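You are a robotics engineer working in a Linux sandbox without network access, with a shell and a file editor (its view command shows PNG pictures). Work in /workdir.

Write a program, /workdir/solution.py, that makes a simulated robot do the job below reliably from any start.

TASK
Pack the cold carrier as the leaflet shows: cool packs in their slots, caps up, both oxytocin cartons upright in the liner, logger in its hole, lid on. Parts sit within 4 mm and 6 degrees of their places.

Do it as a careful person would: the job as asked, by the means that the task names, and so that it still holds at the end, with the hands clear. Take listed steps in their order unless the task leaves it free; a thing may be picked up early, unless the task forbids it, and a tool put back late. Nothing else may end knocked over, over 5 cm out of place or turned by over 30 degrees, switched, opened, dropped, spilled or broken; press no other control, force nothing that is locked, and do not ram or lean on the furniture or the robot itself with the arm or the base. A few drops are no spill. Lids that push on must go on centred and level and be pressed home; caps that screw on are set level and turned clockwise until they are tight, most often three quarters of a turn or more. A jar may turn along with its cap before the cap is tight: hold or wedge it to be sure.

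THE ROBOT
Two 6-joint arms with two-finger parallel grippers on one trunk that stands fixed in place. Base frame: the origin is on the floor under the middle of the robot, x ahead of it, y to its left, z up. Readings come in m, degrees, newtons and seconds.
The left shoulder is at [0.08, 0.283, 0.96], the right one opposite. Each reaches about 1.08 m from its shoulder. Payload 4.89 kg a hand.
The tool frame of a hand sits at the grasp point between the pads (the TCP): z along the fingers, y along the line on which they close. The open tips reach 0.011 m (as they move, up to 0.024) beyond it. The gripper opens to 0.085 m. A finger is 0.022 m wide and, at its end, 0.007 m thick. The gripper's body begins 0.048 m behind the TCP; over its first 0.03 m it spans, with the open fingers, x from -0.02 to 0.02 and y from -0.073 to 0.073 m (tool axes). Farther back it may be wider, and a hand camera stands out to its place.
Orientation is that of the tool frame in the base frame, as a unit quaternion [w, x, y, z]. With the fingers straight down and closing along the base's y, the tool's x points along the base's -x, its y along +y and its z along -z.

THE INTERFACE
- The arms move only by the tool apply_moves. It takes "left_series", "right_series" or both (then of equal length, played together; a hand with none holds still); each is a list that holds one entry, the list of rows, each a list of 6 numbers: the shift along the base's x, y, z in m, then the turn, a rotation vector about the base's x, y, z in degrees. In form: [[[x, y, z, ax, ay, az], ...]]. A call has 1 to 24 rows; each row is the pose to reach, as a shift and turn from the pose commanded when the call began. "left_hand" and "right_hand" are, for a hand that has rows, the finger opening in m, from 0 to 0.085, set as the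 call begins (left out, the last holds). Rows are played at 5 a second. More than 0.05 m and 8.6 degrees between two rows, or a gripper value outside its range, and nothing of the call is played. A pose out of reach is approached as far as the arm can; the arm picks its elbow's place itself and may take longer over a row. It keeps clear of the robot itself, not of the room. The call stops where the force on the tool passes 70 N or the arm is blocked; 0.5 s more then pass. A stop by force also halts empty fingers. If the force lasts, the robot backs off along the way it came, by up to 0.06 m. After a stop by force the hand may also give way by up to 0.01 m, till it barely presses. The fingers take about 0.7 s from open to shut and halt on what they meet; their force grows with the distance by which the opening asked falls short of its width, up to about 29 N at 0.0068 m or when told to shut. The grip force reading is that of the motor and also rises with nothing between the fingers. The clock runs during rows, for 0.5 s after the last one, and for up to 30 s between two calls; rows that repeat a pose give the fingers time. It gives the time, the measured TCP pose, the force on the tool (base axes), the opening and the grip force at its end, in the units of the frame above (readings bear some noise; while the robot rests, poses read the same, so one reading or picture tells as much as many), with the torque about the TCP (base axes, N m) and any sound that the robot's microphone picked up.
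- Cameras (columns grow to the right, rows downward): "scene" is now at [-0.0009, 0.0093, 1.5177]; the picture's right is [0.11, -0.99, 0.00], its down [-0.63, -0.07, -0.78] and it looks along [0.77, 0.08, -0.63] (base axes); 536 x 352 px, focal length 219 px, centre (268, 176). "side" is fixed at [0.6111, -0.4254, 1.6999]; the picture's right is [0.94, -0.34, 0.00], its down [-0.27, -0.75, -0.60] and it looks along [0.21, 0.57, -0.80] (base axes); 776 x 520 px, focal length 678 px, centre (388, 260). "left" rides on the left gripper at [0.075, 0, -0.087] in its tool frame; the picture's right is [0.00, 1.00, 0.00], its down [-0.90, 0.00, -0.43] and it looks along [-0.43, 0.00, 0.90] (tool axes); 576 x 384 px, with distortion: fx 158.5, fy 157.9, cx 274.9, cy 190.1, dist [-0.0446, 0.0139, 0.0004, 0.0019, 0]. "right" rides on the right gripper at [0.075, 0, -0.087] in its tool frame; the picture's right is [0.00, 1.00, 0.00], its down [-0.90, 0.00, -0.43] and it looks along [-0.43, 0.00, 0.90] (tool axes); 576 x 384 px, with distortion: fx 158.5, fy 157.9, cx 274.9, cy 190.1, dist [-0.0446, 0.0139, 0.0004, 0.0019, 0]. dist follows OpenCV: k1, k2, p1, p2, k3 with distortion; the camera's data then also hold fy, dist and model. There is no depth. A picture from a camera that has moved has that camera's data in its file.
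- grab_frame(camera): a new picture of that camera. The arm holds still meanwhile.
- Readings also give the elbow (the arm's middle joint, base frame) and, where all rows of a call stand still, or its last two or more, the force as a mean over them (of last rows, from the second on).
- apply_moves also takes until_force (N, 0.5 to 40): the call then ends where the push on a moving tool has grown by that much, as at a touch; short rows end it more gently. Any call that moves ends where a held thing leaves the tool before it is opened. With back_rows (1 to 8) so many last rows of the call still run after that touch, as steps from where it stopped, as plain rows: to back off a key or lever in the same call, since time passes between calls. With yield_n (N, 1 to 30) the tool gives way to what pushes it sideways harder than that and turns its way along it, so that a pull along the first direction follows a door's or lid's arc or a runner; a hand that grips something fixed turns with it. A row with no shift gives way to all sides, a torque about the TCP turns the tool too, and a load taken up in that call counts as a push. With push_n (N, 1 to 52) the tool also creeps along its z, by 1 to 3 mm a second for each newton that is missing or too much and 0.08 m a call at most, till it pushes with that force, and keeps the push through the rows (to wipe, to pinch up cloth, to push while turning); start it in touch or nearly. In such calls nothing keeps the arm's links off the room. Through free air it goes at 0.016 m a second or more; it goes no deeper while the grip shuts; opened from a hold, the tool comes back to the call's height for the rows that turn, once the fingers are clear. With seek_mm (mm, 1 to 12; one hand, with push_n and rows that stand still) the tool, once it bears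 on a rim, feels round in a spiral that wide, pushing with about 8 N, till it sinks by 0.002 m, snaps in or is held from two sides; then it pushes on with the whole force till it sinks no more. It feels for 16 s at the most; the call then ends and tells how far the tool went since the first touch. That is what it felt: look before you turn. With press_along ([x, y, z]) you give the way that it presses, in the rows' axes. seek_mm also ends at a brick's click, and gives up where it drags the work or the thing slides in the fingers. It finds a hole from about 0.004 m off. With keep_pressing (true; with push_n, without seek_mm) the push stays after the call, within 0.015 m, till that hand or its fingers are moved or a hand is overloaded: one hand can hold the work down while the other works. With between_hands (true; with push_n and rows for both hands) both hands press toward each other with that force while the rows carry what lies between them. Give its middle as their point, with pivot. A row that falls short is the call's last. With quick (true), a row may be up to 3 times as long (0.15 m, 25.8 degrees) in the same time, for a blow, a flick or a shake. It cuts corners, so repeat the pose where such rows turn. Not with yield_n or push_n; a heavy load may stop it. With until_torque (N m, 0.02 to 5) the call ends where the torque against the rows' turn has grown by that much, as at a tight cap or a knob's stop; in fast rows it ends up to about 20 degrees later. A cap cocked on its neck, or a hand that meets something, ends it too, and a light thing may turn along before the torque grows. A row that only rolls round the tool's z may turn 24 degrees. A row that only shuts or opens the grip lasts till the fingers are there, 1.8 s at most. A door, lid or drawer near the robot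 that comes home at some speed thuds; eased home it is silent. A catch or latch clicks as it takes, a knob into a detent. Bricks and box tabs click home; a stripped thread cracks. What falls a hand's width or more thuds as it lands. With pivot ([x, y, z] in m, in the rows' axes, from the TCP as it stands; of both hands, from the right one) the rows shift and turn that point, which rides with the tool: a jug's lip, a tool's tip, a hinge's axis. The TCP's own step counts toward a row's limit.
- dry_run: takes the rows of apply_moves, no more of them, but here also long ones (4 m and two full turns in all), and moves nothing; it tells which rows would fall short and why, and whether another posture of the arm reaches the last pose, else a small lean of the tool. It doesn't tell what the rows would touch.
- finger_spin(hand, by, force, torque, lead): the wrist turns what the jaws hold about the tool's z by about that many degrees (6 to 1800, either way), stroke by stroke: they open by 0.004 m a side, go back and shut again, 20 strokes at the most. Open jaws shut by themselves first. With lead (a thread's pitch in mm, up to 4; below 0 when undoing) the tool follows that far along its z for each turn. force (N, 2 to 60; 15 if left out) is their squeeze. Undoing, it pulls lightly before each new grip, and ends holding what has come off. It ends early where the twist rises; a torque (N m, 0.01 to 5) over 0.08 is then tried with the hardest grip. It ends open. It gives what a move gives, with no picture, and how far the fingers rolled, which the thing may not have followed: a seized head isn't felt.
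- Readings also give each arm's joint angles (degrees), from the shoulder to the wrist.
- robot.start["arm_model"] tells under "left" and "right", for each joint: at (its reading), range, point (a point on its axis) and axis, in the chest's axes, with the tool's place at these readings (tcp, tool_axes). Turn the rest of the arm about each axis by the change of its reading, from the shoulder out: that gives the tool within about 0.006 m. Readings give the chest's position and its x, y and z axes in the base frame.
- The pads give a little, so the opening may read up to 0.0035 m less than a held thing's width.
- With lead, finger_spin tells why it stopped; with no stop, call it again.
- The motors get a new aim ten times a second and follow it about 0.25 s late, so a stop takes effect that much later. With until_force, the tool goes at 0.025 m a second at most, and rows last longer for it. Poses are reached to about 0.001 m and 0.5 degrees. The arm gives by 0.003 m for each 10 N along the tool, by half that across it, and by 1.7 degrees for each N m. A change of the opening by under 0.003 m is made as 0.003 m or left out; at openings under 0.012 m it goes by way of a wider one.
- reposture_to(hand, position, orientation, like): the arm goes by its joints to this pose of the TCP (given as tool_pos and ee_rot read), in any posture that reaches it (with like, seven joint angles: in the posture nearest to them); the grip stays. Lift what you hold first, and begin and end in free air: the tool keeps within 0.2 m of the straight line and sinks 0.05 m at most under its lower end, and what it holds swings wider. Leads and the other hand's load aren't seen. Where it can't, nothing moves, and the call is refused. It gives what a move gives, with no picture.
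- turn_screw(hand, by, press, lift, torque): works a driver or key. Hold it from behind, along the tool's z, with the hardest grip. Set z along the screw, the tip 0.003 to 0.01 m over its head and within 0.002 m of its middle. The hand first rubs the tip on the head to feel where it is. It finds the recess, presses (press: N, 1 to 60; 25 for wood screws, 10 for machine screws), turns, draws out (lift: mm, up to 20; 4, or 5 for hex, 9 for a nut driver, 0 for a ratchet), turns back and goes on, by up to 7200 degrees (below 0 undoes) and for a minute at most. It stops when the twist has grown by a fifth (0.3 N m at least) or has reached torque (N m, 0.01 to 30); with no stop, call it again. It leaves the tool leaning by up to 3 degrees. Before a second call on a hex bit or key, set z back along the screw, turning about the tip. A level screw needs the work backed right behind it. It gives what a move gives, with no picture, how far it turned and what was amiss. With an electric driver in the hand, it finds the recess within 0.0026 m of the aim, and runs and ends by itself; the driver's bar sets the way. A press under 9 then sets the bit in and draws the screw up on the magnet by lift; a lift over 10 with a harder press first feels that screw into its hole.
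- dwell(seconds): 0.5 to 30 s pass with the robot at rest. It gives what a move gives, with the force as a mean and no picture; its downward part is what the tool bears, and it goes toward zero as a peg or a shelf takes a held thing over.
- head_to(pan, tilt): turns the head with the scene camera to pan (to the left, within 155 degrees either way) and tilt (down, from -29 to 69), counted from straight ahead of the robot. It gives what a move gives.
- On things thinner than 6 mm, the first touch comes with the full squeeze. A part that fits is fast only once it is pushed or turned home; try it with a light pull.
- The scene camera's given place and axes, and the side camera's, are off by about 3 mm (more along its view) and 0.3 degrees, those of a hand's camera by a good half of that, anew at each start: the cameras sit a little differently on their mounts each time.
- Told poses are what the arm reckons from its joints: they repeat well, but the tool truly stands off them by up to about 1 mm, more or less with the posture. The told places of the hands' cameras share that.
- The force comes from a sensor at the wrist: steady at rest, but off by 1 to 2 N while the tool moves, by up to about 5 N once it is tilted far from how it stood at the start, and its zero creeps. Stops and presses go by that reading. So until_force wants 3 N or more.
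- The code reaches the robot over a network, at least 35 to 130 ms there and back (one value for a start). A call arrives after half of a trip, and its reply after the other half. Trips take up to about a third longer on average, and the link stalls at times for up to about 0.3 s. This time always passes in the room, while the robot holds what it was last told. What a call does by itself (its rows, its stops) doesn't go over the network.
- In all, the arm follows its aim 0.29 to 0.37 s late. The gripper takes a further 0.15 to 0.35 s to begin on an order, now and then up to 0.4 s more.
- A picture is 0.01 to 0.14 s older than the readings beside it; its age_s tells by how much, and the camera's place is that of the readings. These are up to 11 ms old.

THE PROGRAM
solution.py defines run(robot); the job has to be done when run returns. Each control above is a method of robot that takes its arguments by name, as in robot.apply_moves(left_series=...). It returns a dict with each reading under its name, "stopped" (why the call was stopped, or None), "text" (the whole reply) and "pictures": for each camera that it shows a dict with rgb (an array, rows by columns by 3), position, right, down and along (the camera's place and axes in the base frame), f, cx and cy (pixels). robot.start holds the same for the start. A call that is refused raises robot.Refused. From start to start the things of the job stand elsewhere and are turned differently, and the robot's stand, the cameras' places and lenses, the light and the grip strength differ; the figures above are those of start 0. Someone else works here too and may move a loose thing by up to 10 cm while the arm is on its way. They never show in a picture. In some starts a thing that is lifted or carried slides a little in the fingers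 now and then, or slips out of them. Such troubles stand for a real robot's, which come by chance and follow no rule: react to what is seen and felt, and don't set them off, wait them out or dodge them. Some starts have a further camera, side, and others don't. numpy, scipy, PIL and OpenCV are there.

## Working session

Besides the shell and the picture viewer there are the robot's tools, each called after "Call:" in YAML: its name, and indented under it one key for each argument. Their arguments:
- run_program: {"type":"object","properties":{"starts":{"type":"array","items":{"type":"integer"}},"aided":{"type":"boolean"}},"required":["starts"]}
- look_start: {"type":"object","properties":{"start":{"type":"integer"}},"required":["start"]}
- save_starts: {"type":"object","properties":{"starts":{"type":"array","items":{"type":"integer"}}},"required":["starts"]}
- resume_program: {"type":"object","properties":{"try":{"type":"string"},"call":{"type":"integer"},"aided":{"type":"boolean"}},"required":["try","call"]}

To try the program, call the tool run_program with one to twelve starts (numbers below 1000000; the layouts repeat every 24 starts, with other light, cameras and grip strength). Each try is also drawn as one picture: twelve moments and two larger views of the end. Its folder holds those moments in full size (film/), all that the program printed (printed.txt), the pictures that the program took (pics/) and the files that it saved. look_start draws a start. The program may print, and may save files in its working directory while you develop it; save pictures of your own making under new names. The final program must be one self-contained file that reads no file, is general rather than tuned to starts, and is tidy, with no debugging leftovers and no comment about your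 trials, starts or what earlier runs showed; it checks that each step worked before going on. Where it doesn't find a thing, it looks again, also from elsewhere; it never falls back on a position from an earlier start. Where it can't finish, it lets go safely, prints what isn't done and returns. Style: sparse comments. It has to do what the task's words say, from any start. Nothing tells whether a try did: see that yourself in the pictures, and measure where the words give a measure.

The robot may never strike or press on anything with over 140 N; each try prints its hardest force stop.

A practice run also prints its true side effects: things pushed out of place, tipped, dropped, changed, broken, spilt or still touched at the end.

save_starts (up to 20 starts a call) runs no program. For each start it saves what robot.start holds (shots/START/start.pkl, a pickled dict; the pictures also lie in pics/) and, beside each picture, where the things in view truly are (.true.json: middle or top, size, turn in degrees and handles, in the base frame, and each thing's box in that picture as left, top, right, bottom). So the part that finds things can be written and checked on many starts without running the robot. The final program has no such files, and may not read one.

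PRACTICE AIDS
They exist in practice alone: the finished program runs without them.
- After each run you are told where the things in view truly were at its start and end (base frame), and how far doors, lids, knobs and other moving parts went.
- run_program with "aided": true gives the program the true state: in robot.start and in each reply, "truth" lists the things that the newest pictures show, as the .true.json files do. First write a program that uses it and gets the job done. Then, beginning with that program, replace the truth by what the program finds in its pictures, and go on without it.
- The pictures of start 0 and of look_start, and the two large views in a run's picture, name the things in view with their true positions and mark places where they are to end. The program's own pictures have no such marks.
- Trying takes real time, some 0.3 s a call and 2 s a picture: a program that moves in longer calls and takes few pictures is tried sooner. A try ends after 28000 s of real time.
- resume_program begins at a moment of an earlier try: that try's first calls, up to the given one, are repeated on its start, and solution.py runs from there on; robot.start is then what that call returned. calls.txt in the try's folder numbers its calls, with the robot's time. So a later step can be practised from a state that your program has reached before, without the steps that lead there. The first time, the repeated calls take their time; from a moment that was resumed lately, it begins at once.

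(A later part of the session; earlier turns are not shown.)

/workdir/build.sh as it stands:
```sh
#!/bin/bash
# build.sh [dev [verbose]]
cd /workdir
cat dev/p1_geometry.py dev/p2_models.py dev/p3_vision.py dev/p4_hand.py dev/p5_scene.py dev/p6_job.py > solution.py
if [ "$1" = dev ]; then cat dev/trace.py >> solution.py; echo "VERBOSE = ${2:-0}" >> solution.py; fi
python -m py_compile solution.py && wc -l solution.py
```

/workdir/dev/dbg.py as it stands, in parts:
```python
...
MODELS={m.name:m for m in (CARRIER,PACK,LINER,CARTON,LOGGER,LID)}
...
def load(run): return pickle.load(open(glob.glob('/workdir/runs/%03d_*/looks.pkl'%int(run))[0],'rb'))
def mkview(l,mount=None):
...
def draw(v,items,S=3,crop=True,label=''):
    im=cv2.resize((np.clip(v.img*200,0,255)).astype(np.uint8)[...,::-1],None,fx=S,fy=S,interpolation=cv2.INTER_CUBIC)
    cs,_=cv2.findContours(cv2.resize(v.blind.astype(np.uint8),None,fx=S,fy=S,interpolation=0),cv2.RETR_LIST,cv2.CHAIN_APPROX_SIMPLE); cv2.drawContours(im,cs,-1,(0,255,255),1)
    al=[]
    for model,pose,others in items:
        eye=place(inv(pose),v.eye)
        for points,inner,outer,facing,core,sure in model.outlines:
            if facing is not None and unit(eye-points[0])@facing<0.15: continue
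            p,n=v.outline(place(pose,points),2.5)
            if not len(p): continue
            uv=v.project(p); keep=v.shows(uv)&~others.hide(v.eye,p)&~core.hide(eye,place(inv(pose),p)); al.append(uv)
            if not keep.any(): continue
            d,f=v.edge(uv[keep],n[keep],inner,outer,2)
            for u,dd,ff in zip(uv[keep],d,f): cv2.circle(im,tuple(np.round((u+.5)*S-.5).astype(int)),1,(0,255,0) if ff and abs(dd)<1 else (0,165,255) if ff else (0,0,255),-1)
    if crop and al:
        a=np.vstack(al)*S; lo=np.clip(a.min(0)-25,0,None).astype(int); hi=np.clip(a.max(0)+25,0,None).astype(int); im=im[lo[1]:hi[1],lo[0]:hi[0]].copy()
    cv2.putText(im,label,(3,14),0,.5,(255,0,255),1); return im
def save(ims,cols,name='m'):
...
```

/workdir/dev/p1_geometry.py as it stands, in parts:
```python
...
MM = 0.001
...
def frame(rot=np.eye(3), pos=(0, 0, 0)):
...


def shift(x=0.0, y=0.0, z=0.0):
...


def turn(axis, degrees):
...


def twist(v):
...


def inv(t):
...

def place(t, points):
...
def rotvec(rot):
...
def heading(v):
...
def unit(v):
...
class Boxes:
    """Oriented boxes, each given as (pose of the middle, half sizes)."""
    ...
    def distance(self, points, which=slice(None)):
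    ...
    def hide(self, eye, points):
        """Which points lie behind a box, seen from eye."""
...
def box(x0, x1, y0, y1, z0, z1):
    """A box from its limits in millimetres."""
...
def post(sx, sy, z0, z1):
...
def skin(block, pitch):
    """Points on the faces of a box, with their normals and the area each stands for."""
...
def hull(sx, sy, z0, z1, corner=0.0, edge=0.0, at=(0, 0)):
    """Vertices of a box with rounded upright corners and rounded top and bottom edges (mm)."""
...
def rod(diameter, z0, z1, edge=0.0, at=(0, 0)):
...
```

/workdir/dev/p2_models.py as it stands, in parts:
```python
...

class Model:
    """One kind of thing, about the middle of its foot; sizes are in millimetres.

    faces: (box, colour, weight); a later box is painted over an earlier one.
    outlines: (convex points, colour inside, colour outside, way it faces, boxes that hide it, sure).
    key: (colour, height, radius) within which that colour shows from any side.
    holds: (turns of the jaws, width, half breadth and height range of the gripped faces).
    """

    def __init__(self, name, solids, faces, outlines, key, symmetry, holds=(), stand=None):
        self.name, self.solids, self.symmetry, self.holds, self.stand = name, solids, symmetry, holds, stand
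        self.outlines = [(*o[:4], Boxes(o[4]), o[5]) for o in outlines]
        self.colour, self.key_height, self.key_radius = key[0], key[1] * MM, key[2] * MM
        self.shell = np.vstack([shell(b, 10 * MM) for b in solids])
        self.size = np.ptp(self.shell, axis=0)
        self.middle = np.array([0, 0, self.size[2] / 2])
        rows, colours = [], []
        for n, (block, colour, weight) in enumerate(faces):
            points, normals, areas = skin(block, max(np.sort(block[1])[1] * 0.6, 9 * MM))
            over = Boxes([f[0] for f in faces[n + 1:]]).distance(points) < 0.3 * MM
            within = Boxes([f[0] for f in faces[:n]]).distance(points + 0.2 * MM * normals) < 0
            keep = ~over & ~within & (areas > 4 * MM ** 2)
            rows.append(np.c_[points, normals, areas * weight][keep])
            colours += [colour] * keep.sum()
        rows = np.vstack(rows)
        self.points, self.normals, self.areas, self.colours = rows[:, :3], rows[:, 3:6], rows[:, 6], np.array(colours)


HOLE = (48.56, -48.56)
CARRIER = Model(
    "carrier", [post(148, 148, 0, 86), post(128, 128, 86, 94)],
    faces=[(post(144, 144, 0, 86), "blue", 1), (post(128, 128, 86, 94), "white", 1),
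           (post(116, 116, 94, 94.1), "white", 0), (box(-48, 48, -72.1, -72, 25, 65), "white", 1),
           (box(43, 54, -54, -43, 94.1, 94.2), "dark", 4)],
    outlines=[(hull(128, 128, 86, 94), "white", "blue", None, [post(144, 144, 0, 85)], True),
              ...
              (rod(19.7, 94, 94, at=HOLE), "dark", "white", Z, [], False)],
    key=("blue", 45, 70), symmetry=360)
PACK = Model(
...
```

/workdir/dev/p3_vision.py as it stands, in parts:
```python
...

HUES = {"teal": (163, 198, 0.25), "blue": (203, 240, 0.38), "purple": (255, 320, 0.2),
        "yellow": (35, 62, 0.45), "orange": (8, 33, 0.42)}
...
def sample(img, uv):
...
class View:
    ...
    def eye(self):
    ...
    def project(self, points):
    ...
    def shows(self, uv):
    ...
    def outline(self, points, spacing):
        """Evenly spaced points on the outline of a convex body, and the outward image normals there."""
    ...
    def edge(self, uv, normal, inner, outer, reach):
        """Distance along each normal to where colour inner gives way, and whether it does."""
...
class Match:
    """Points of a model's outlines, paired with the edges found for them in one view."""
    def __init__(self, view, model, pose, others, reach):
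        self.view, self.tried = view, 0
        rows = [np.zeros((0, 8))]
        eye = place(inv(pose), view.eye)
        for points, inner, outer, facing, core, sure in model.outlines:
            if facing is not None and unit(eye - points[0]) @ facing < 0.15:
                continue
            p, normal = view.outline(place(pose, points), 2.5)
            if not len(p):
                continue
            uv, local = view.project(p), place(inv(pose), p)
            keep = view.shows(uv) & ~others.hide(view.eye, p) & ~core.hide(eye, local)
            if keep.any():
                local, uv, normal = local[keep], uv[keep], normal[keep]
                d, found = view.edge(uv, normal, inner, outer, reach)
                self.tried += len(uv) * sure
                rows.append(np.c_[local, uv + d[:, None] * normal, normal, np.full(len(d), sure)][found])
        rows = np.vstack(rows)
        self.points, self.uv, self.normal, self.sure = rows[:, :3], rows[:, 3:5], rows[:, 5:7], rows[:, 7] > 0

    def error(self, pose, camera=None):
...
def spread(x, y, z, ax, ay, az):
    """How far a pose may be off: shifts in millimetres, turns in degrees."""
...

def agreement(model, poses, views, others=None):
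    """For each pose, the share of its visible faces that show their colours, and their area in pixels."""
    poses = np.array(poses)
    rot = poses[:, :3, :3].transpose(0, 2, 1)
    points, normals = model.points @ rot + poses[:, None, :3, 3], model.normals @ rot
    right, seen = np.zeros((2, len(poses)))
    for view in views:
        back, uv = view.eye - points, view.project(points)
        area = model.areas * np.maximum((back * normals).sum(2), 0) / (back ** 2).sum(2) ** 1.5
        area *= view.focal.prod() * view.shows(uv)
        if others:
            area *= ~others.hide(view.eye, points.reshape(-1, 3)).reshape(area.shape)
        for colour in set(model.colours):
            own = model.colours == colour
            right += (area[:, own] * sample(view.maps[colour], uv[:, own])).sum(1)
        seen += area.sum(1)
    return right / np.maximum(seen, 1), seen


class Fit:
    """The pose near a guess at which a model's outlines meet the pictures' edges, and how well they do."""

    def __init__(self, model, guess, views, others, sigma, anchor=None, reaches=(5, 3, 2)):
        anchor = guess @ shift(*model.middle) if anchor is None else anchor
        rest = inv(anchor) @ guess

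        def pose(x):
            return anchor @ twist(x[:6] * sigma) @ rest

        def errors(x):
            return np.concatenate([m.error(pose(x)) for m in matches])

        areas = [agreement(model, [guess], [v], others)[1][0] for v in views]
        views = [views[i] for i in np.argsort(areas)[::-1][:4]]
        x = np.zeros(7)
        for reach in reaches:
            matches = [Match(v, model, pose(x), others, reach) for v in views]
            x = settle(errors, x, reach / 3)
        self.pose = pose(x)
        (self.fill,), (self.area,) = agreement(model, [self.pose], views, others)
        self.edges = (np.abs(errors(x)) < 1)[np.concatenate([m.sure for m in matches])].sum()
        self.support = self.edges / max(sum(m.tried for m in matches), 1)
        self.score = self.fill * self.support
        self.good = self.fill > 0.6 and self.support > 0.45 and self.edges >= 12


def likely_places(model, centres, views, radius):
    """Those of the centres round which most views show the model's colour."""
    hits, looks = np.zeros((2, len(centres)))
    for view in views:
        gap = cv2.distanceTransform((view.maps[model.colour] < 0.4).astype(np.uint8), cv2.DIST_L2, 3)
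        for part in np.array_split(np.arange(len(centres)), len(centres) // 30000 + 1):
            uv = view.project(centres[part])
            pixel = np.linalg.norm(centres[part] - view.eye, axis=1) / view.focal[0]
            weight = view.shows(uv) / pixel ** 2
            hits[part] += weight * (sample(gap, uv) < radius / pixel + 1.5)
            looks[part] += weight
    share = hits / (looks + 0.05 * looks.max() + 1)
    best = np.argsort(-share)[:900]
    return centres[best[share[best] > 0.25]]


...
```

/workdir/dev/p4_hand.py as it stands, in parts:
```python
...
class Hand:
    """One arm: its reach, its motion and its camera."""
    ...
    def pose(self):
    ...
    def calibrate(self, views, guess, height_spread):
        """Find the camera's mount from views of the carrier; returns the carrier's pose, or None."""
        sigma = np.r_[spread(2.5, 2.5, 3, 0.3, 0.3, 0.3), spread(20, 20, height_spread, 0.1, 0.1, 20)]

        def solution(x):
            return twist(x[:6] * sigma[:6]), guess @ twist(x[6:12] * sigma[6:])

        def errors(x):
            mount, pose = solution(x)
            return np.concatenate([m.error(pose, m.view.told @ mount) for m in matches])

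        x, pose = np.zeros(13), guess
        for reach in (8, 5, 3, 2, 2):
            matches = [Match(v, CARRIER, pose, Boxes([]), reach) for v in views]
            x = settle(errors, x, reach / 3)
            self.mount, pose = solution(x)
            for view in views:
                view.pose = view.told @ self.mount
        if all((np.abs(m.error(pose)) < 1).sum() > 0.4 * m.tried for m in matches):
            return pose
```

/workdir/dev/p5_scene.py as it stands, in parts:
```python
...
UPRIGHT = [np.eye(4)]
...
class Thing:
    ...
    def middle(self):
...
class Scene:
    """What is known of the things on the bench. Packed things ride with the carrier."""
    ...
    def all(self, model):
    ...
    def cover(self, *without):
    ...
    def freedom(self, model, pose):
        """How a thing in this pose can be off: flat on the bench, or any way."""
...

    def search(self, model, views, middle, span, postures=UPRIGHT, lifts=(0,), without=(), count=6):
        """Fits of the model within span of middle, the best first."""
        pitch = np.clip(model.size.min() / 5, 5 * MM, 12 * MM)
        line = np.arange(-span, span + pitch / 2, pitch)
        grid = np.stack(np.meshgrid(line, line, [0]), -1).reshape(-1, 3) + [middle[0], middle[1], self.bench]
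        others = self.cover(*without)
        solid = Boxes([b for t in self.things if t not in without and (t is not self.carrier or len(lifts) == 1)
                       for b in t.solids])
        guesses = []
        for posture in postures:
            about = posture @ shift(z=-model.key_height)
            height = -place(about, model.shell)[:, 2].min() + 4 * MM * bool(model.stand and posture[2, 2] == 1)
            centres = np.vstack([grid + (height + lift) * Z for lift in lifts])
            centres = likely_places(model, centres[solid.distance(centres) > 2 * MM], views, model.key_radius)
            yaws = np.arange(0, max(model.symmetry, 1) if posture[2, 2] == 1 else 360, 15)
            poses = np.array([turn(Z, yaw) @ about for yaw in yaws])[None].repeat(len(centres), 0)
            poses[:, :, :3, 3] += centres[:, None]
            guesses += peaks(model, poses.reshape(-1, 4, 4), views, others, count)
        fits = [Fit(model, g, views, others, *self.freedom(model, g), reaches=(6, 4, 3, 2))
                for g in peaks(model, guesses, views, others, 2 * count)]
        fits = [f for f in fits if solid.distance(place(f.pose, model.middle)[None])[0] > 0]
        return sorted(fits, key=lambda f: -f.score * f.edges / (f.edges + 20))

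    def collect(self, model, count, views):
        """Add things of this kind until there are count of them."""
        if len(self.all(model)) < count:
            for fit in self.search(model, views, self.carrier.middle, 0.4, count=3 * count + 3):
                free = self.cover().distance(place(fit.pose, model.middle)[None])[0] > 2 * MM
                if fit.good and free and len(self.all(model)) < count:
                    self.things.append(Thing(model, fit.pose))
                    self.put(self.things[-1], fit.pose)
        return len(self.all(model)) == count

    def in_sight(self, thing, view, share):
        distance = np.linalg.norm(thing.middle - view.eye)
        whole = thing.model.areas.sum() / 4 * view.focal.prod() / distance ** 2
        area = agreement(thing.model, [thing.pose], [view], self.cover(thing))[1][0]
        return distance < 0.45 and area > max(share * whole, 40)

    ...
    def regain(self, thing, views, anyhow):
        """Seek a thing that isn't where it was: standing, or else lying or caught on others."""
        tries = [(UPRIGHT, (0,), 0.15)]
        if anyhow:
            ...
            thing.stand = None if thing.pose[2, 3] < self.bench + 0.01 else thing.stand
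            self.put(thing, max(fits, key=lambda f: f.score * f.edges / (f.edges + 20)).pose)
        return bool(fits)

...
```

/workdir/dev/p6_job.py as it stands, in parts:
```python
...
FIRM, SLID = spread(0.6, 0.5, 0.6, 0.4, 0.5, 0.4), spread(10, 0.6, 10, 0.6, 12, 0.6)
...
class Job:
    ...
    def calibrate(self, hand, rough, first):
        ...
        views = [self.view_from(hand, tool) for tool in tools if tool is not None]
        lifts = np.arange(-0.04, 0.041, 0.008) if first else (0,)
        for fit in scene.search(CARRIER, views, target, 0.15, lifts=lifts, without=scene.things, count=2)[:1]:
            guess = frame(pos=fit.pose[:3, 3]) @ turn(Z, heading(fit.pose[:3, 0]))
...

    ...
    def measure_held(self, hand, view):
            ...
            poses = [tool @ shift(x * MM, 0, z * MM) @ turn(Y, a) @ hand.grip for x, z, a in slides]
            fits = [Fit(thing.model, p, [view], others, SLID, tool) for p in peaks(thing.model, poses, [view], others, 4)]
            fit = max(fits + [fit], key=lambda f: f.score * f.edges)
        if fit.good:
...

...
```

View /workdir/view/m.png

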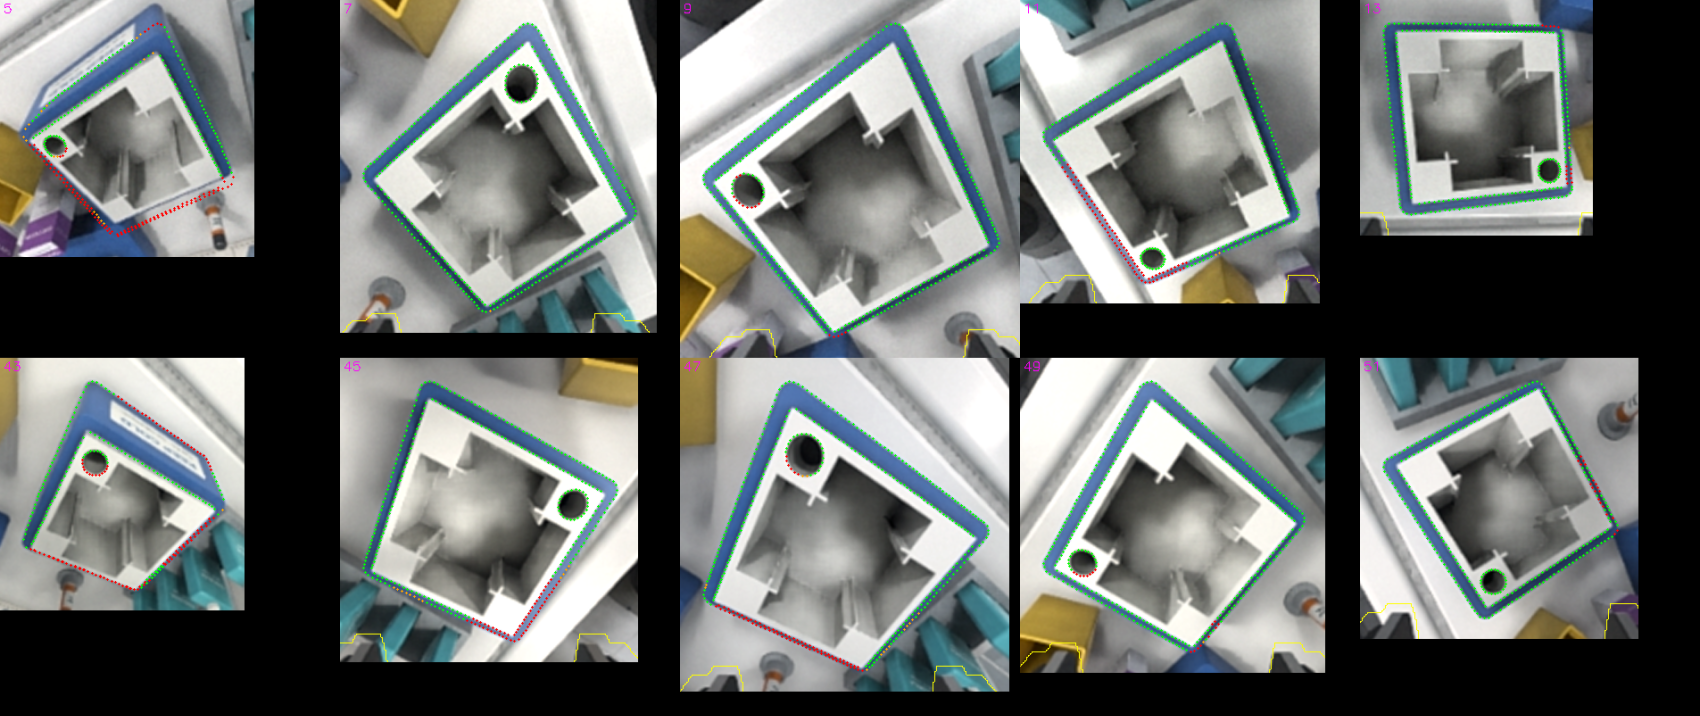

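```bash
cd /workdir && python - <<'E'
s=open('dev/p2_models.py').read()
old=s[s.index("        rows, colours = [], []"):s.index("HOLE = ")]
new='''        rows = []
        for n, (block, _, weight) in enumerate(faces):
            points, normals, areas = skin(block, 3.1 * MM)
            over = Boxes([f[0] for f in faces[n + 1:]]).distance(points) < 0.3 * MM
            within = Boxes([f[0] for f in faces[:n]]).distance(points + 0.2 * MM * normals) < 0
            rows.append(np.c_[points, normals, areas * weight, np.full(len(areas), n)][~over & ~within])
        rows = np.random.default_rng(0).permutation(np.vstack(rows))
        rows = rows[np.lexsort((np.round(rows[:, 2] / self.size[2] * 5), *rows[:, 3:6].T, rows[:, 7]))]
        self.area = rows[:, 6].sum()
        rows = rows[np.searchsorted(np.cumsum(rows[:, 6]), (np.arange(SAMPLES) + 0.5) / SAMPLES * self.area)]
        self.points, self.normals = rows[:, :3], rows[:, 3:6]
        self.colours = np.array([faces[int(n)][1] for n in rows[:, 7]])


'''
s=s.replace(old,new).replace("class Model:","SAMPLES = 160\n\n\nclass Model:")
old=s[s.index('    faces=[(post(144, 144, 0, 86), "blue", 1)'):s.index('    key=("blue", 45, 70)')]
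new='''    faces=[(post(144, 144, 0, 86), "blue", 0.5), (post(144, 144, 85, 86), "blue", 2),
           (post(140, 140, 0, 85), "blue", 0), (post(128, 128, 86, 94), "white", 1.5),
           (post(116, 68, 94, 94.1), "white", 0), (post(68, 116, 94, 94.1), "white", 0),
           (box(-48, 48, -72.1, -72, 25, 65), "white", 1), (box(43, 54, -54, -43, 94.1, 94.2), "dark", 8)],
    outlines=[(hull(128, 128, 86, 94), "white", "blue", None, [post(144, 144, 0, 85)], True),
              (hull(147, 147, 0, 86, 7.6, 2), "blue", None, None, [post(128, 128, 86, 94)], True),
              (hull(100, 0, 23, 67, at=(0, -74)), "white", "blue", -Y, [], False),
              (rod(19.7, 94, 94, at=HOLE), "dark", "white", Z, [], False)],
'''
s=s.replace(old,new).replace('(post(144, 144, 85, 86), "blue", 2),\n           (post(140, 140, 0, 85), "blue", 0), (post(128','(post(143, 143, 86, 86.1), "blue", 2),\n           (post(128')
open('dev/p2_models.py','w').write(s)
s=open('dev/p3_vision.py').read()
s=s.replace('"blue": (203, 240, 0.38)','"blue": (203, 240, 0.3)')
old=s[s.index("        for points, inner, outer, facing, core, sure in model.outlines:"):s.index("        rows = np.vstack(rows)")]
new='''        shown = [o for o in model.outlines if o[3] is None or unit(eye - o[0][0]) @ o[3] > 0.15]
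        traced = [view.outline(place(pose, o[0]), 2.5) for o in shown]
        for (p, normal), (_, inner, outer, _, core, sure) in zip(traced, shown):
            if not len(p):
                continue
            uv, local = view.project(p), place(inv(pose), p)
            rest = view.project(np.vstack([np.zeros((0, 3))] + [q for q, _ in traced if q is not p]))
            keep = np.linalg.norm(uv[:, None] - rest, axis=2).min(1, initial=9) > (2.7 if len(rest) > 60 else 0)
            keep &= view.shows(uv) & ~others.hide(view.eye, p) & ~core.hide(eye, local)
            if keep.any():
                local, uv, normal = local[keep], uv[keep], normal[keep]
                d, found = view.edge(uv, normal, inner, outer, reach)
                self.tried += len(uv) * sure
                rows.append(np.c_[local, uv + d[:, None] * normal, normal, np.full(len(d), sure)][found])
'''
s=s.replace(old,new)
s=s.replace("area = model.areas * np.maximum","area = model.area / SAMPLES * np.maximum")
open('dev/p3_vision.py','w').write(s)
s=open('dev/p5_scene.py').read()
s=s.replace("thing.model.areas.sum()","thing.model.area")
open('dev/p5_scene.py','w').write(s)
s=open('dev/p4_hand.py').read()
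s=s.replace("for reach in (8, 5, 3, 2, 2):","for reach in (5, 4, 3, 2, 2):")
open('dev/p4_hand.py','w').write(s)
s=open('dev/dbg.py').read()
old=s[s.index("        eye=place(inv(pose),v.eye)"):s.index("    if crop and al:")]
new='''        m=Match(v,model,pose,others,2); al.append(v.project(place(pose,model.shell)))
        for o in model.outlines:
            p,n=v.outline(place(pose,o[0]),2.5)
            for u in v.project(p): cv2.circle(im,tuple(np.round((u+.5)*S-.5).astype(int)),0,(0,0,255),-1)
        for u,e in zip(v.project(place(pose,m.points)),m.error(pose)): cv2.circle(im,tuple(np.round((u+.5)*S-.5).astype(int)),1,(0,255,0) if abs(e)<1 else (0,165,255),-1)
'''
open('dev/dbg.py','w').write(s.replace(old,new))
E
cat > t.py <<'E'
exec(open('dev/dbg.py').read())
L=load(9); C=shift(.7376,.0848,.85)@turn(Z,-83.95); ims=[]
class R: start=pickle.load(open('shots/0/start.pkl','rb'))
print({m.name:[(str(c),int((m.colours==c).sum())) for c in set(m.colours)] for m in MODELS.values()})
acc={}
for k in range(0,35,5):
    h=Hand(R,L[k]['hand']); V=[mkview(l,np.eye(4)) for l in L[k:k+5]]
    t0=time.time(); f=Scene(.85).search(CARRIER,V,C[:3,3],0.15,lifts=np.arange(-0.04,0.041,0.008),count=2); print([(round(x.fill,2),round(x.support,2),(x.pose-C)[:3,3]*1e3,round(heading(x.pose[:3,0]))) for x in f[:2]],time.time()-t0)
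    p=h.calibrate(V,C,10); print(h.name,h.mount[:3,3]*1e3,np.degrees(rotvec(h.mount)),None if p is None else p[:3,3]*1e3)
    for v in V:
        m=Match(v,CARRIER,p,Boxes([]),2); e=m.error(p); q=m.points*1e3; mm=np.linalg.norm(v.eye-C[:3,3]-.08*Z)/158*1e3
        cls=np.where(np.hypot(q[:,0]-48.56,q[:,1]+48.56)<10.2,'hole',np.where((abs(q[:,1]+74)<.01)&(abs(q[:,0])<50.01),np.where(q[:,2]>66.9,'lab top',np.where(q[:,2]<23.1,'lab bot',np.where(q[:,0]>0,'lab r','lab l'))),np.where(np.abs(q[:,:2]).max(1)<64.1,np.where(q[:,2]>93,'white top','white foot'),np.where(q[:,2]>80,'blue top',np.where(q[:,2]<5,'blue foot','blue side')))))
        for c in set(cls): acc.setdefault(str(c),[]).extend(-e[cls==c]*mm)
        if k in(0,15): ims.append(draw(v,[(CARRIER,p,Boxes([]))],2,label='%.2f %.2f'%((abs(e[m.sure])<1).sum()/m.tried,agreement(CARRIER,[p],[v])[0][0])))
for c,a in acc.items(): print(c,len(a),'%.2f +- %.2f'%(np.median(a),np.std(a)))
save(ims,5)
E
python t.py
```

```text
{'carrier': [('blue', 109), ('dark', 3), ('white', 48)], 'cool pack': [('teal', 147), ('white', 13)], 'liner': [('yellow', 160)], 'carton': [('purple', 110), ('white', 50)], 'logger': [('dark', 35), ('orange', 125)], 'lid': [('blue', 131), ('white', 29)]}
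[(np.float64(0.69), np.float64(0.13), array([-26.6 ,  -3.93,  -4.19]), -84), (np.float64(0.52), np.float64(0.03), array([64.39,  1.28, 19.32]), 109)] 2.8741371631622314
left [-0.47  1.72  0.24] [0.07 0.36 0.17] [737.43  84.55 850.6 ]
[(np.float64(0.64), np.float64(0.19), array([150.57,  20.7 ,  -0.18]), 96), (np.float64(0.64), np.float64(0.16), array([49.17,  6.45, -4.15]), 97)] 2.507761240005493
left [ 0.38 -0.01 -0.76] [-0.42  0.26 -0.3 ] [737.27  83.98 850.33]
[(np.float64(0.68), np.float64(0.16), array([-26.11,  -4.09,  -4.15]), -84), (np.float64(0.55), np.float64(0.05), array([60.86,  0.92, 10.3 ]), 108)] 2.5973317623138428
left [ 0.01  0.95 -0.49] [-0.16  0.21  0.23] [737.47  84.61 850.97]
[(np.float64(0.68), np.float64(0.21), array([  0.95, -29.29,  -1.59]), -174), (np.float64(0.6), np.float64(0.02), array([-98.33, -66.11,   0.97]), 51)] 2.687805652618408
right [ 1.49 -0.55 -3.08] [-0.   -0.1  -0.16] [737.88  84.74 850.99]
[(np.float64(0.69), np.float64(0.02), array([145.39, -78.57,  -8.69]), 168), (np.float64(0.71), np.float64(0.02), array([ 68.63, -62.72,   0.3 ]), 168)] 2.7842164039611816
right [ 1.31 -2.7  -1.45] [-0.28 -0.48  1.32] NoneTraceback (most recent call last):
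  File "/workdir/t.py", line 11, in <module>
    m=Match(v,CARRIER,p,Boxes([]),2); e=m.error(p); q=m.points*1e3; mm=np.linalg.norm(v.eye-C[:3,3]-.08*Z)/158*1e3
  File "<string>", line 131, in __init__
  File "<string>", line 41, in inv
TypeError: 'NoneType' object is not subscriptable
```

View /workdir/view/m.png

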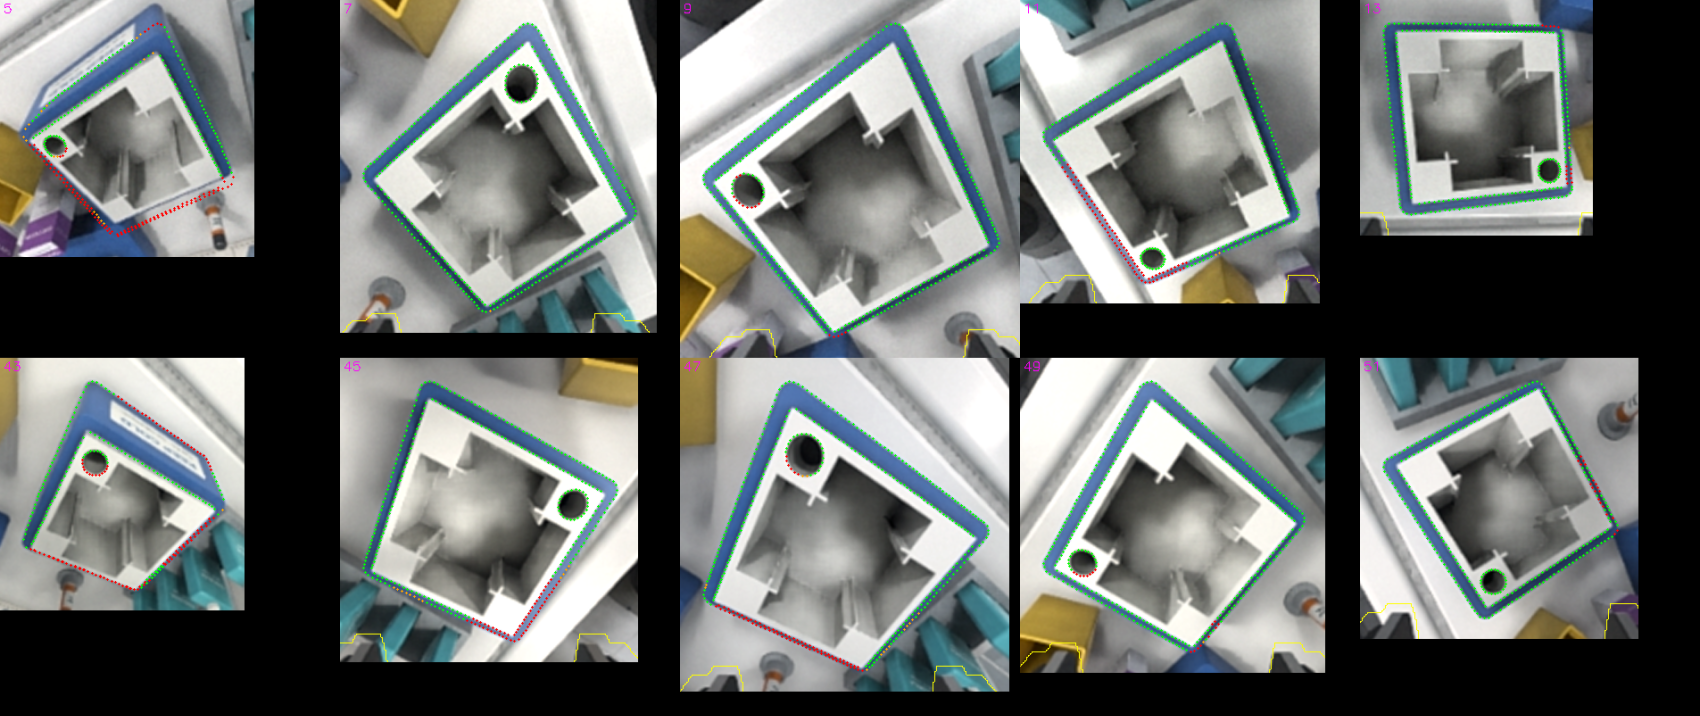

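```bash
cd /workdir && python - <<'E'
s=open('dev/p3_vision.py').read()
old=s[s.index("def agreement("):s.index("class Fit:")]
new='''def agreement(model, poses, views, others=None, stride=1):
    """For each pose, how well its visible faces show their colours, and their area in pixels."""
    poses = np.array(poses)
    if len(poses) > 1000:
        return np.hstack([agreement(model, p, views, others, stride) for p in np.array_split(poses, 2)])
    rot, colours = poses[:, :3, :3].transpose(0, 2, 1), model.colours[::stride]
    points, normals = model.points[::stride] @ rot + poses[:, None, :3, 3], model.normals[::stride] @ rot
    kinds = {colour: colours == colour for colour in set(colours)}
    right, seen = np.zeros((2, len(kinds), len(poses)))
    for view in views:
        back, uv = view.eye - points, view.project(points)
        range2 = np.einsum("kni,kni->kn", back, back)
        area = np.maximum(np.einsum("kni,kni->kn", back, normals), 0) / (range2 * np.sqrt(range2))
        area *= model.area / len(colours) * view.focal.prod() * view.shows(uv)
        if others:
            area *= ~others.hide(view.eye, points.reshape(-1, 3)).reshape(area.shape)
        for n, (colour, own) in enumerate(kinds.items()):
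            right[n] += (area[:, own] * sample(view.maps[colour], uv[:, own])).sum(1)
            seen[n] += area[:, own].sum(1)
    total = seen.sum(0)
    shares = np.log(0.1 + 0.9 * right / np.maximum(seen, 1e-9))
    return np.array([np.exp((seen * shares).sum(0) / np.maximum(total, 1e-9)) * (total > 1), total])


'''
s=s.replace(old,new)
old=s[s.index("def likely_places("):]
new='''def likely_places(model, centres, views):
    """Those of the centres round which most views show the model's colour."""
    hits, looks = np.zeros((2, len(centres)))
    for view in views:
        away = cv2.distanceTransform((view.maps[model.colour] < 0.4).astype(np.uint8), cv2.DIST_L2, 3)
        for part in np.array_split(np.arange(len(centres)), len(centres) // 30000 + 1):
            uv = view.project(centres[part])
            pixel = np.linalg.norm(centres[part] - view.eye, axis=1) / view.focal[0]
            weight = view.shows(uv) / pixel ** 2
            hits[part] += weight * (sample(away, uv) < model.key_radius / pixel + 1.5)
            looks[part] += weight
    share = hits / (looks + 0.05 * looks.max() + 1)
    best = np.argsort(-share)[:1500]
    return centres[best[share[best] > max(0.25, 0.55 * share.max())]]


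def merit(model, poses, views, others=None, stride=1):
    fill, area = agreement(model, poses, views, others, stride)
    return fill * area / (area + 0.05 * area.max() + 5)


def distinct(model, poses, merits, count):
    """The best of the poses, no two of them alike."""
    chosen, marks = [], np.zeros((0, 3, 3))
    for pose in poses[np.argsort(-merits)[:600]]:
        mark = place(pose, model.middle * [[1], [2], [1]] + np.outer(Z, X) * (model.symmetry == 360) * model.size)
        if len(chosen) < count and (np.abs(marks - mark).max((1, 2)) > 0.5 * model.size.min()).all():
            chosen.append(pose)
            marks = np.r_[marks, [mark]]
    return np.array(chosen)


def peaks(model, poses, views, others, count, jitter):
    """The poses that agree best with the views, each improved by trying small changes."""
    if not len(poses):
        return []
    poses, rng = np.array(poses), np.random.default_rng(0)
    poses = distinct(model, poses, merit(model, poses, views, stride=2), 3 * count)
    for scale in (1, 0.6, 0.35):
        changes = np.array([twist(v) for v in rng.normal(size=(30, 6)) * jitter * scale] + [np.eye(4)])
        middles = np.array([frame(pos=place(p, model.middle)) for p in poses])[:, None]
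        tried = middles @ changes @ np.linalg.inv(middles) @ poses[:, None]
        merits = merit(model, tried.reshape(-1, 4, 4), views).reshape(len(poses), -1)
        poses = tried[np.arange(len(poses)), merits.argmax(1)]
    return list(distinct(model, poses, merit(model, poses, views, others), count))


'''
s=s.replace(old,new)
open('dev/p3_vision.py','w').write(s)
s=open('dev/p2_models.py').read()
s=s.replace('key=("blue", 45, 70)','key=("blue", 86, 72)')
open('dev/p2_models.py','w').write(s)
s=open('dev/p5_scene.py').read()
old=s[s.index("    def search(self"):s.index("    def collect(")]
new='''    def search(self, model, views, middle, span, postures=UPRIGHT, lifts=(0,), without=(), count=5):
        """Fits of the model within span of middle, the best first."""
        pitch, level = np.clip(model.size.min() / 5, 5 * MM, 12 * MM), len(lifts) == 1
        line = np.arange(-span, span + pitch / 2, pitch)
        grid = np.stack(np.meshgrid(line, line, [0]), -1).reshape(-1, 3) + [middle[0], middle[1], self.bench]
        others = self.cover(*without)
        solid = Boxes([b for t in self.things if t not in without and (level or t.model is not CARRIER)
                       for b in t.solids])
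        jitter = spread(4, 4, 0, 0, 0, 5) if level else spread(4, 4, 4, *[10 * (len(postures) > 1)] * 2, 6)
        guesses = []
        for posture in postures:
            about, erect = posture @ shift(z=-model.key_height), posture[2, 2] == 1
            height = -place(about, model.shell)[:, 2].min() + 4 * MM * bool(model.stand and erect)
            centres = likely_places(model, np.vstack([grid + (height + lift) * Z for lift in lifts]), views)
            centres = centres[solid.distance(centres) > 2 * MM]
            yaws = np.arange(0, max(model.symmetry, 1) if erect else 360, 10 if erect else 20)
            poses = np.array([turn(Z, yaw) @ about for yaw in yaws])[None].repeat(len(centres), 0)
            poses[:, :, :3, 3] += centres[:, None]
            guesses += peaks(model, poses.reshape(-1, 4, 4), views, others, count, jitter)
        if len(guesses) > 2 * count:
            guesses = distinct(model, np.array(guesses), merit(model, guesses, views, others), 2 * count)
        fits = [Fit(model, g, views, others, *self.freedom(model, g), reaches=(5, 4, 3, 2)) for g in guesses]
        fits = [f for f in fits if solid.distance(place(f.pose, model.middle)[None])[0] > 0]
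        return sorted(fits, key=lambda f: -f.score)

'''
s=s.replace(old,new).replace("key=lambda f: f.score * f.edges / (f.edges + 20)","key=lambda f: f.score")
s=s.replace("count=3 * count + 3","count=2 * count + 3")
open('dev/p5_scene.py','w').write(s)
s=open('dev/p3_vision.py').read()
s=s.replace("self.score = self.fill * self.support\n","self.score = self.fill * self.support * self.edges / (self.edges + 5)\n")
open('dev/p3_vision.py','w').write(s)
s=open('dev/p6_job.py').read()
s=s.replace("lifts = np.arange(-0.04, 0.041, 0.008) if first else (0,)","lifts = np.arange(-0.03, 0.031, 0.015) if first else (0,)").replace("target, 0.15, lifts","target, 0.09, lifts")
s=s.replace("""            fits = [Fit(thing.model, p, [view], others, SLID, tool) for p in peaks(thing.model, poses, [view], others, 4)]
""","""            guesses = distinct(thing.model, np.array(poses), merit(thing.model, poses, [view]), 4)
            fits = [Fit(thing.model, g, [view], others, SLID, tool) for g in guesses]
""")
open('dev/p6_job.py','w').write(s)
E
sed -i 's/0.15,lifts=np.arange(-0.04,0.041,0.008)/0.09,lifts=np.arange(-0.03,0.031,0.015)/; s/for k in range(0,35,5)/for k in (0,5,10,15)/; s/V,C\[:3,3\]/V,C[:3,3]+.017/' t.py; python t.py
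```

```text
{'carrier': [('blue', 109), ('white', 48), ('dark', 3)], 'cool pack': [('white', 13), ('teal', 147)], 'liner': [('yellow', 160)], 'carton': [('white', 50), ('purple', 110)], 'logger': [('orange', 125), ('dark', 35)], 'lid': [('blue', 131), ('white', 29)]}
[(np.float64(0.89), np.float64(0.5), array([-0.59, -0.66, -2.62]), -84), (np.float64(0.73), np.float64(0.52), array([-0.62, -0.64, -2.32]), 6)] 2.370551586151123
left [-0.47  1.72  0.24] [0.07 0.36 0.17] [737.43  84.55 850.6 ]
[(np.float64(0.86), np.float64(0.64), array([-1.11, -1.32, -2.21]), -84), (np.float64(0.8), np.float64(0.58), array([-0.86, -0.94, -1.71]), -174)] 2.1752681732177734
left [ 0.38 -0.01 -0.76] [-0.42  0.26 -0.3 ] [737.27  83.98 850.33]
[(np.float64(0.87), np.float64(0.47), array([-0.61, -0.79, -2.8 ]), -84), (np.float64(0.71), np.float64(0.49), array([-0.64, -0.78, -2.47]), 6)] 2.267160415649414
left [ 0.01  0.95 -0.49] [-0.16  0.21  0.23] [737.47  84.61 850.97]
[(np.float64(0.88), np.float64(0.6), array([ 0.71, -0.8 ,  0.18]), -84), (np.float64(0.73), np.float64(0.49), array([ 0.67, -0.88,  1.09]), 6)] 2.2994720935821533
right [ 1.49 -0.55 -3.08] [-0.   -0.1  -0.16] [737.88  84.74 850.99]
blue top 2510 0.31 +- 0.45
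blue side 61 -0.47 +- 0.68
lab l 9 -0.03 +- 0.43
hole 398 -0.26 +- 0.53
white foot 372 -0.31 +- 0.44
lab top 76 0.72 +- 0.35
blue foot 155 -0.00 +- 1.07
white top 2129 -0.40 +- 0.36
lab bot 13 0.24 +- 0.24
lab r 3 0.19 +- 0.08
```

View /workdir/view/m.png

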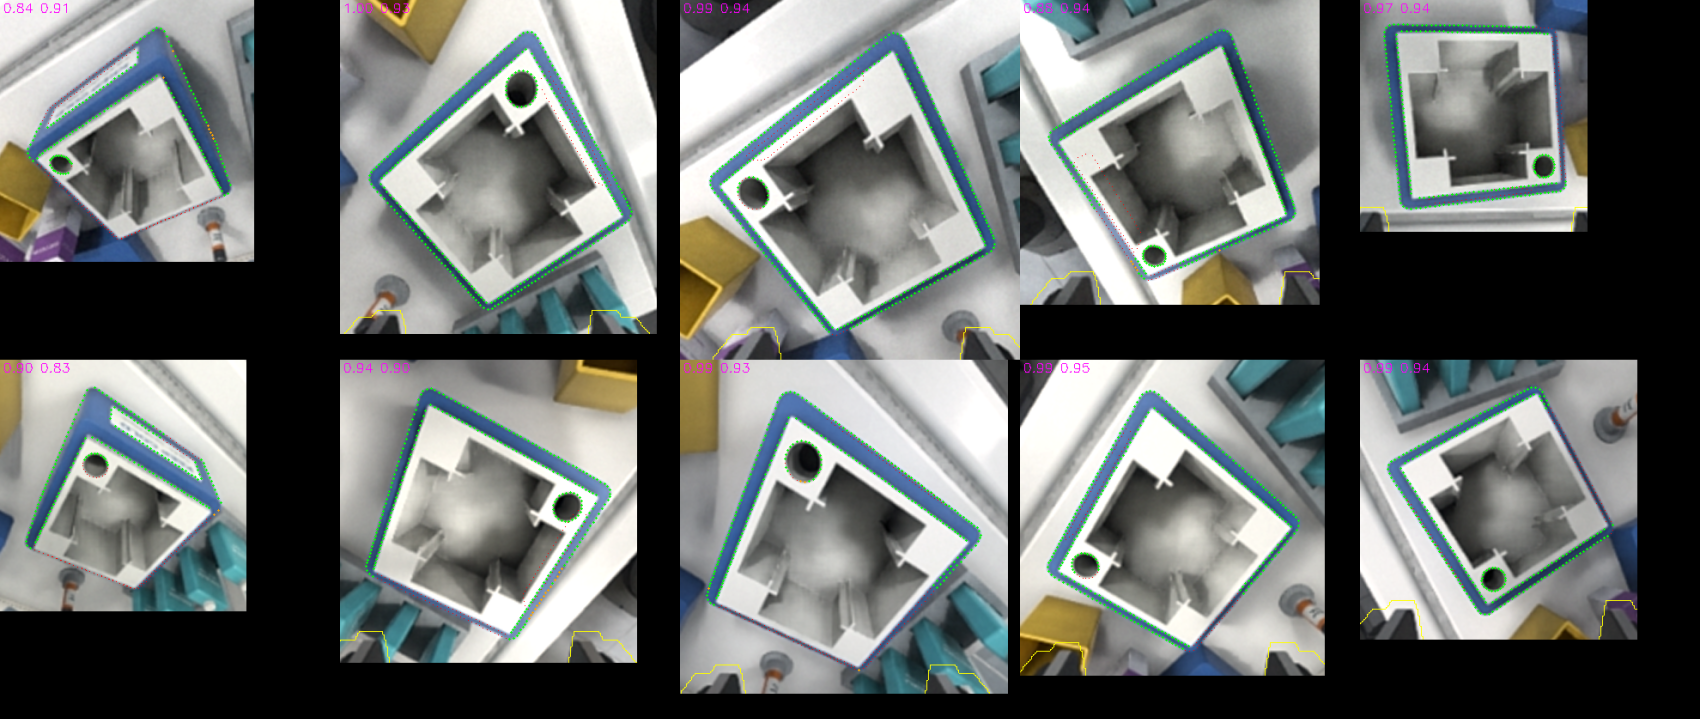

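```bash
cd /workdir && sed -i 's/hull(128, 128, 86, 94), "white"/hull(127.3, 127.3, 86, 94), "white"/; s/hull(147, 147, 0, 86, 7.6, 2)/hull(147.5, 147.5, 0, 86, 7.6, 2)/; s/hull(100, 0, 23, 67,/hull(100, 0, 23, 68,/' dev/p2_models.py && ./build.sh dev 1; cat > last.sh <<'E'
#!/bin/bash
# last.sh N [width]: traces of the last N runs
for d in $(ls -d /workdir/runs/*/ | tail -${1:-1}); do echo "== $d"; cut -c1-${2:-260} $d/trace.txt; done
E
chmod +x last.sh
```

```text
1420 solution.py
```

Call:
run_program:
  starts: [0]
  aided: true

```text
start 0: the program ran to its end; ended at 364 s after 196 calls; force stops 0; side effects: none; picture: runs/010_start0/film.png
truly, at the start (base frame, m): cold carrier middle [0.738, 0.085, 0.897], turned -84.0 degrees; cool pack middle [0.703, 0.244, 0.907], turned -90.0 degrees; cool pack middle [0.755, 0.243, 0.907], turned -90.0 degrees; cool pack middle [0.807, 0.243, 0.907], turned -90.0 degrees; cool pack middle [0.859, 0.243, 0.907], turned -90.0 degrees; liner cup middle [0.723, -0.078, 0.893], turned -67.0 degrees; purple oxytocin carton middle [0.797, -0.17, 0.9], turned 2.0 degrees; purple oxytocin carton middle [0.815, -0.085, 0.9], turned -87.0 degrees; temperature logger middle [0.919, 0.125, 0.896], turned -118.0 degrees; carrier lid middle [0.932, -0.071, 0.886], turned -92.0 degrees; cool pack stand middle [0.781, 0.243, 0.862], turned -90.0 degrees
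truly, at the end (base frame, m): cold carrier middle [0.737, 0.084, 0.897], turned -84.0 degrees; cool pack middle [0.784, 0.09, 0.917], turned -84.0 degrees; cool pack middle [0.69, 0.08, 0.917], turned -84.0 degrees; cool pack middle [0.743, 0.038, 0.917], turned -174.0 degrees; cool pack middle [0.732, 0.131, 0.917], turned -173.0 degrees; liner cup middle [0.737, 0.084, 0.907], turned 96.0 degrees; purple oxytocin carton middle [0.74, 0.069, 0.918], turned 6.0 degrees; purple oxytocin carton middle [0.737, 0.099, 0.918], turned 6.0 degrees; temperature logger middle [0.919, 0.125, 0.896], turned -118.0 degrees; carrier lid middle [0.932, -0.071, 0.886], turned -92.0 degrees; cool pack stand middle [0.781, 0.243, 0.862], turned -90.0 degrees; logger stand middle [0.919, 0.125, 0.861], turned -118.0 degrees; leaflet middle [1.102, 0.032, 0.997], turned -89.0 degrees
Not done: a logger wasn't found
```

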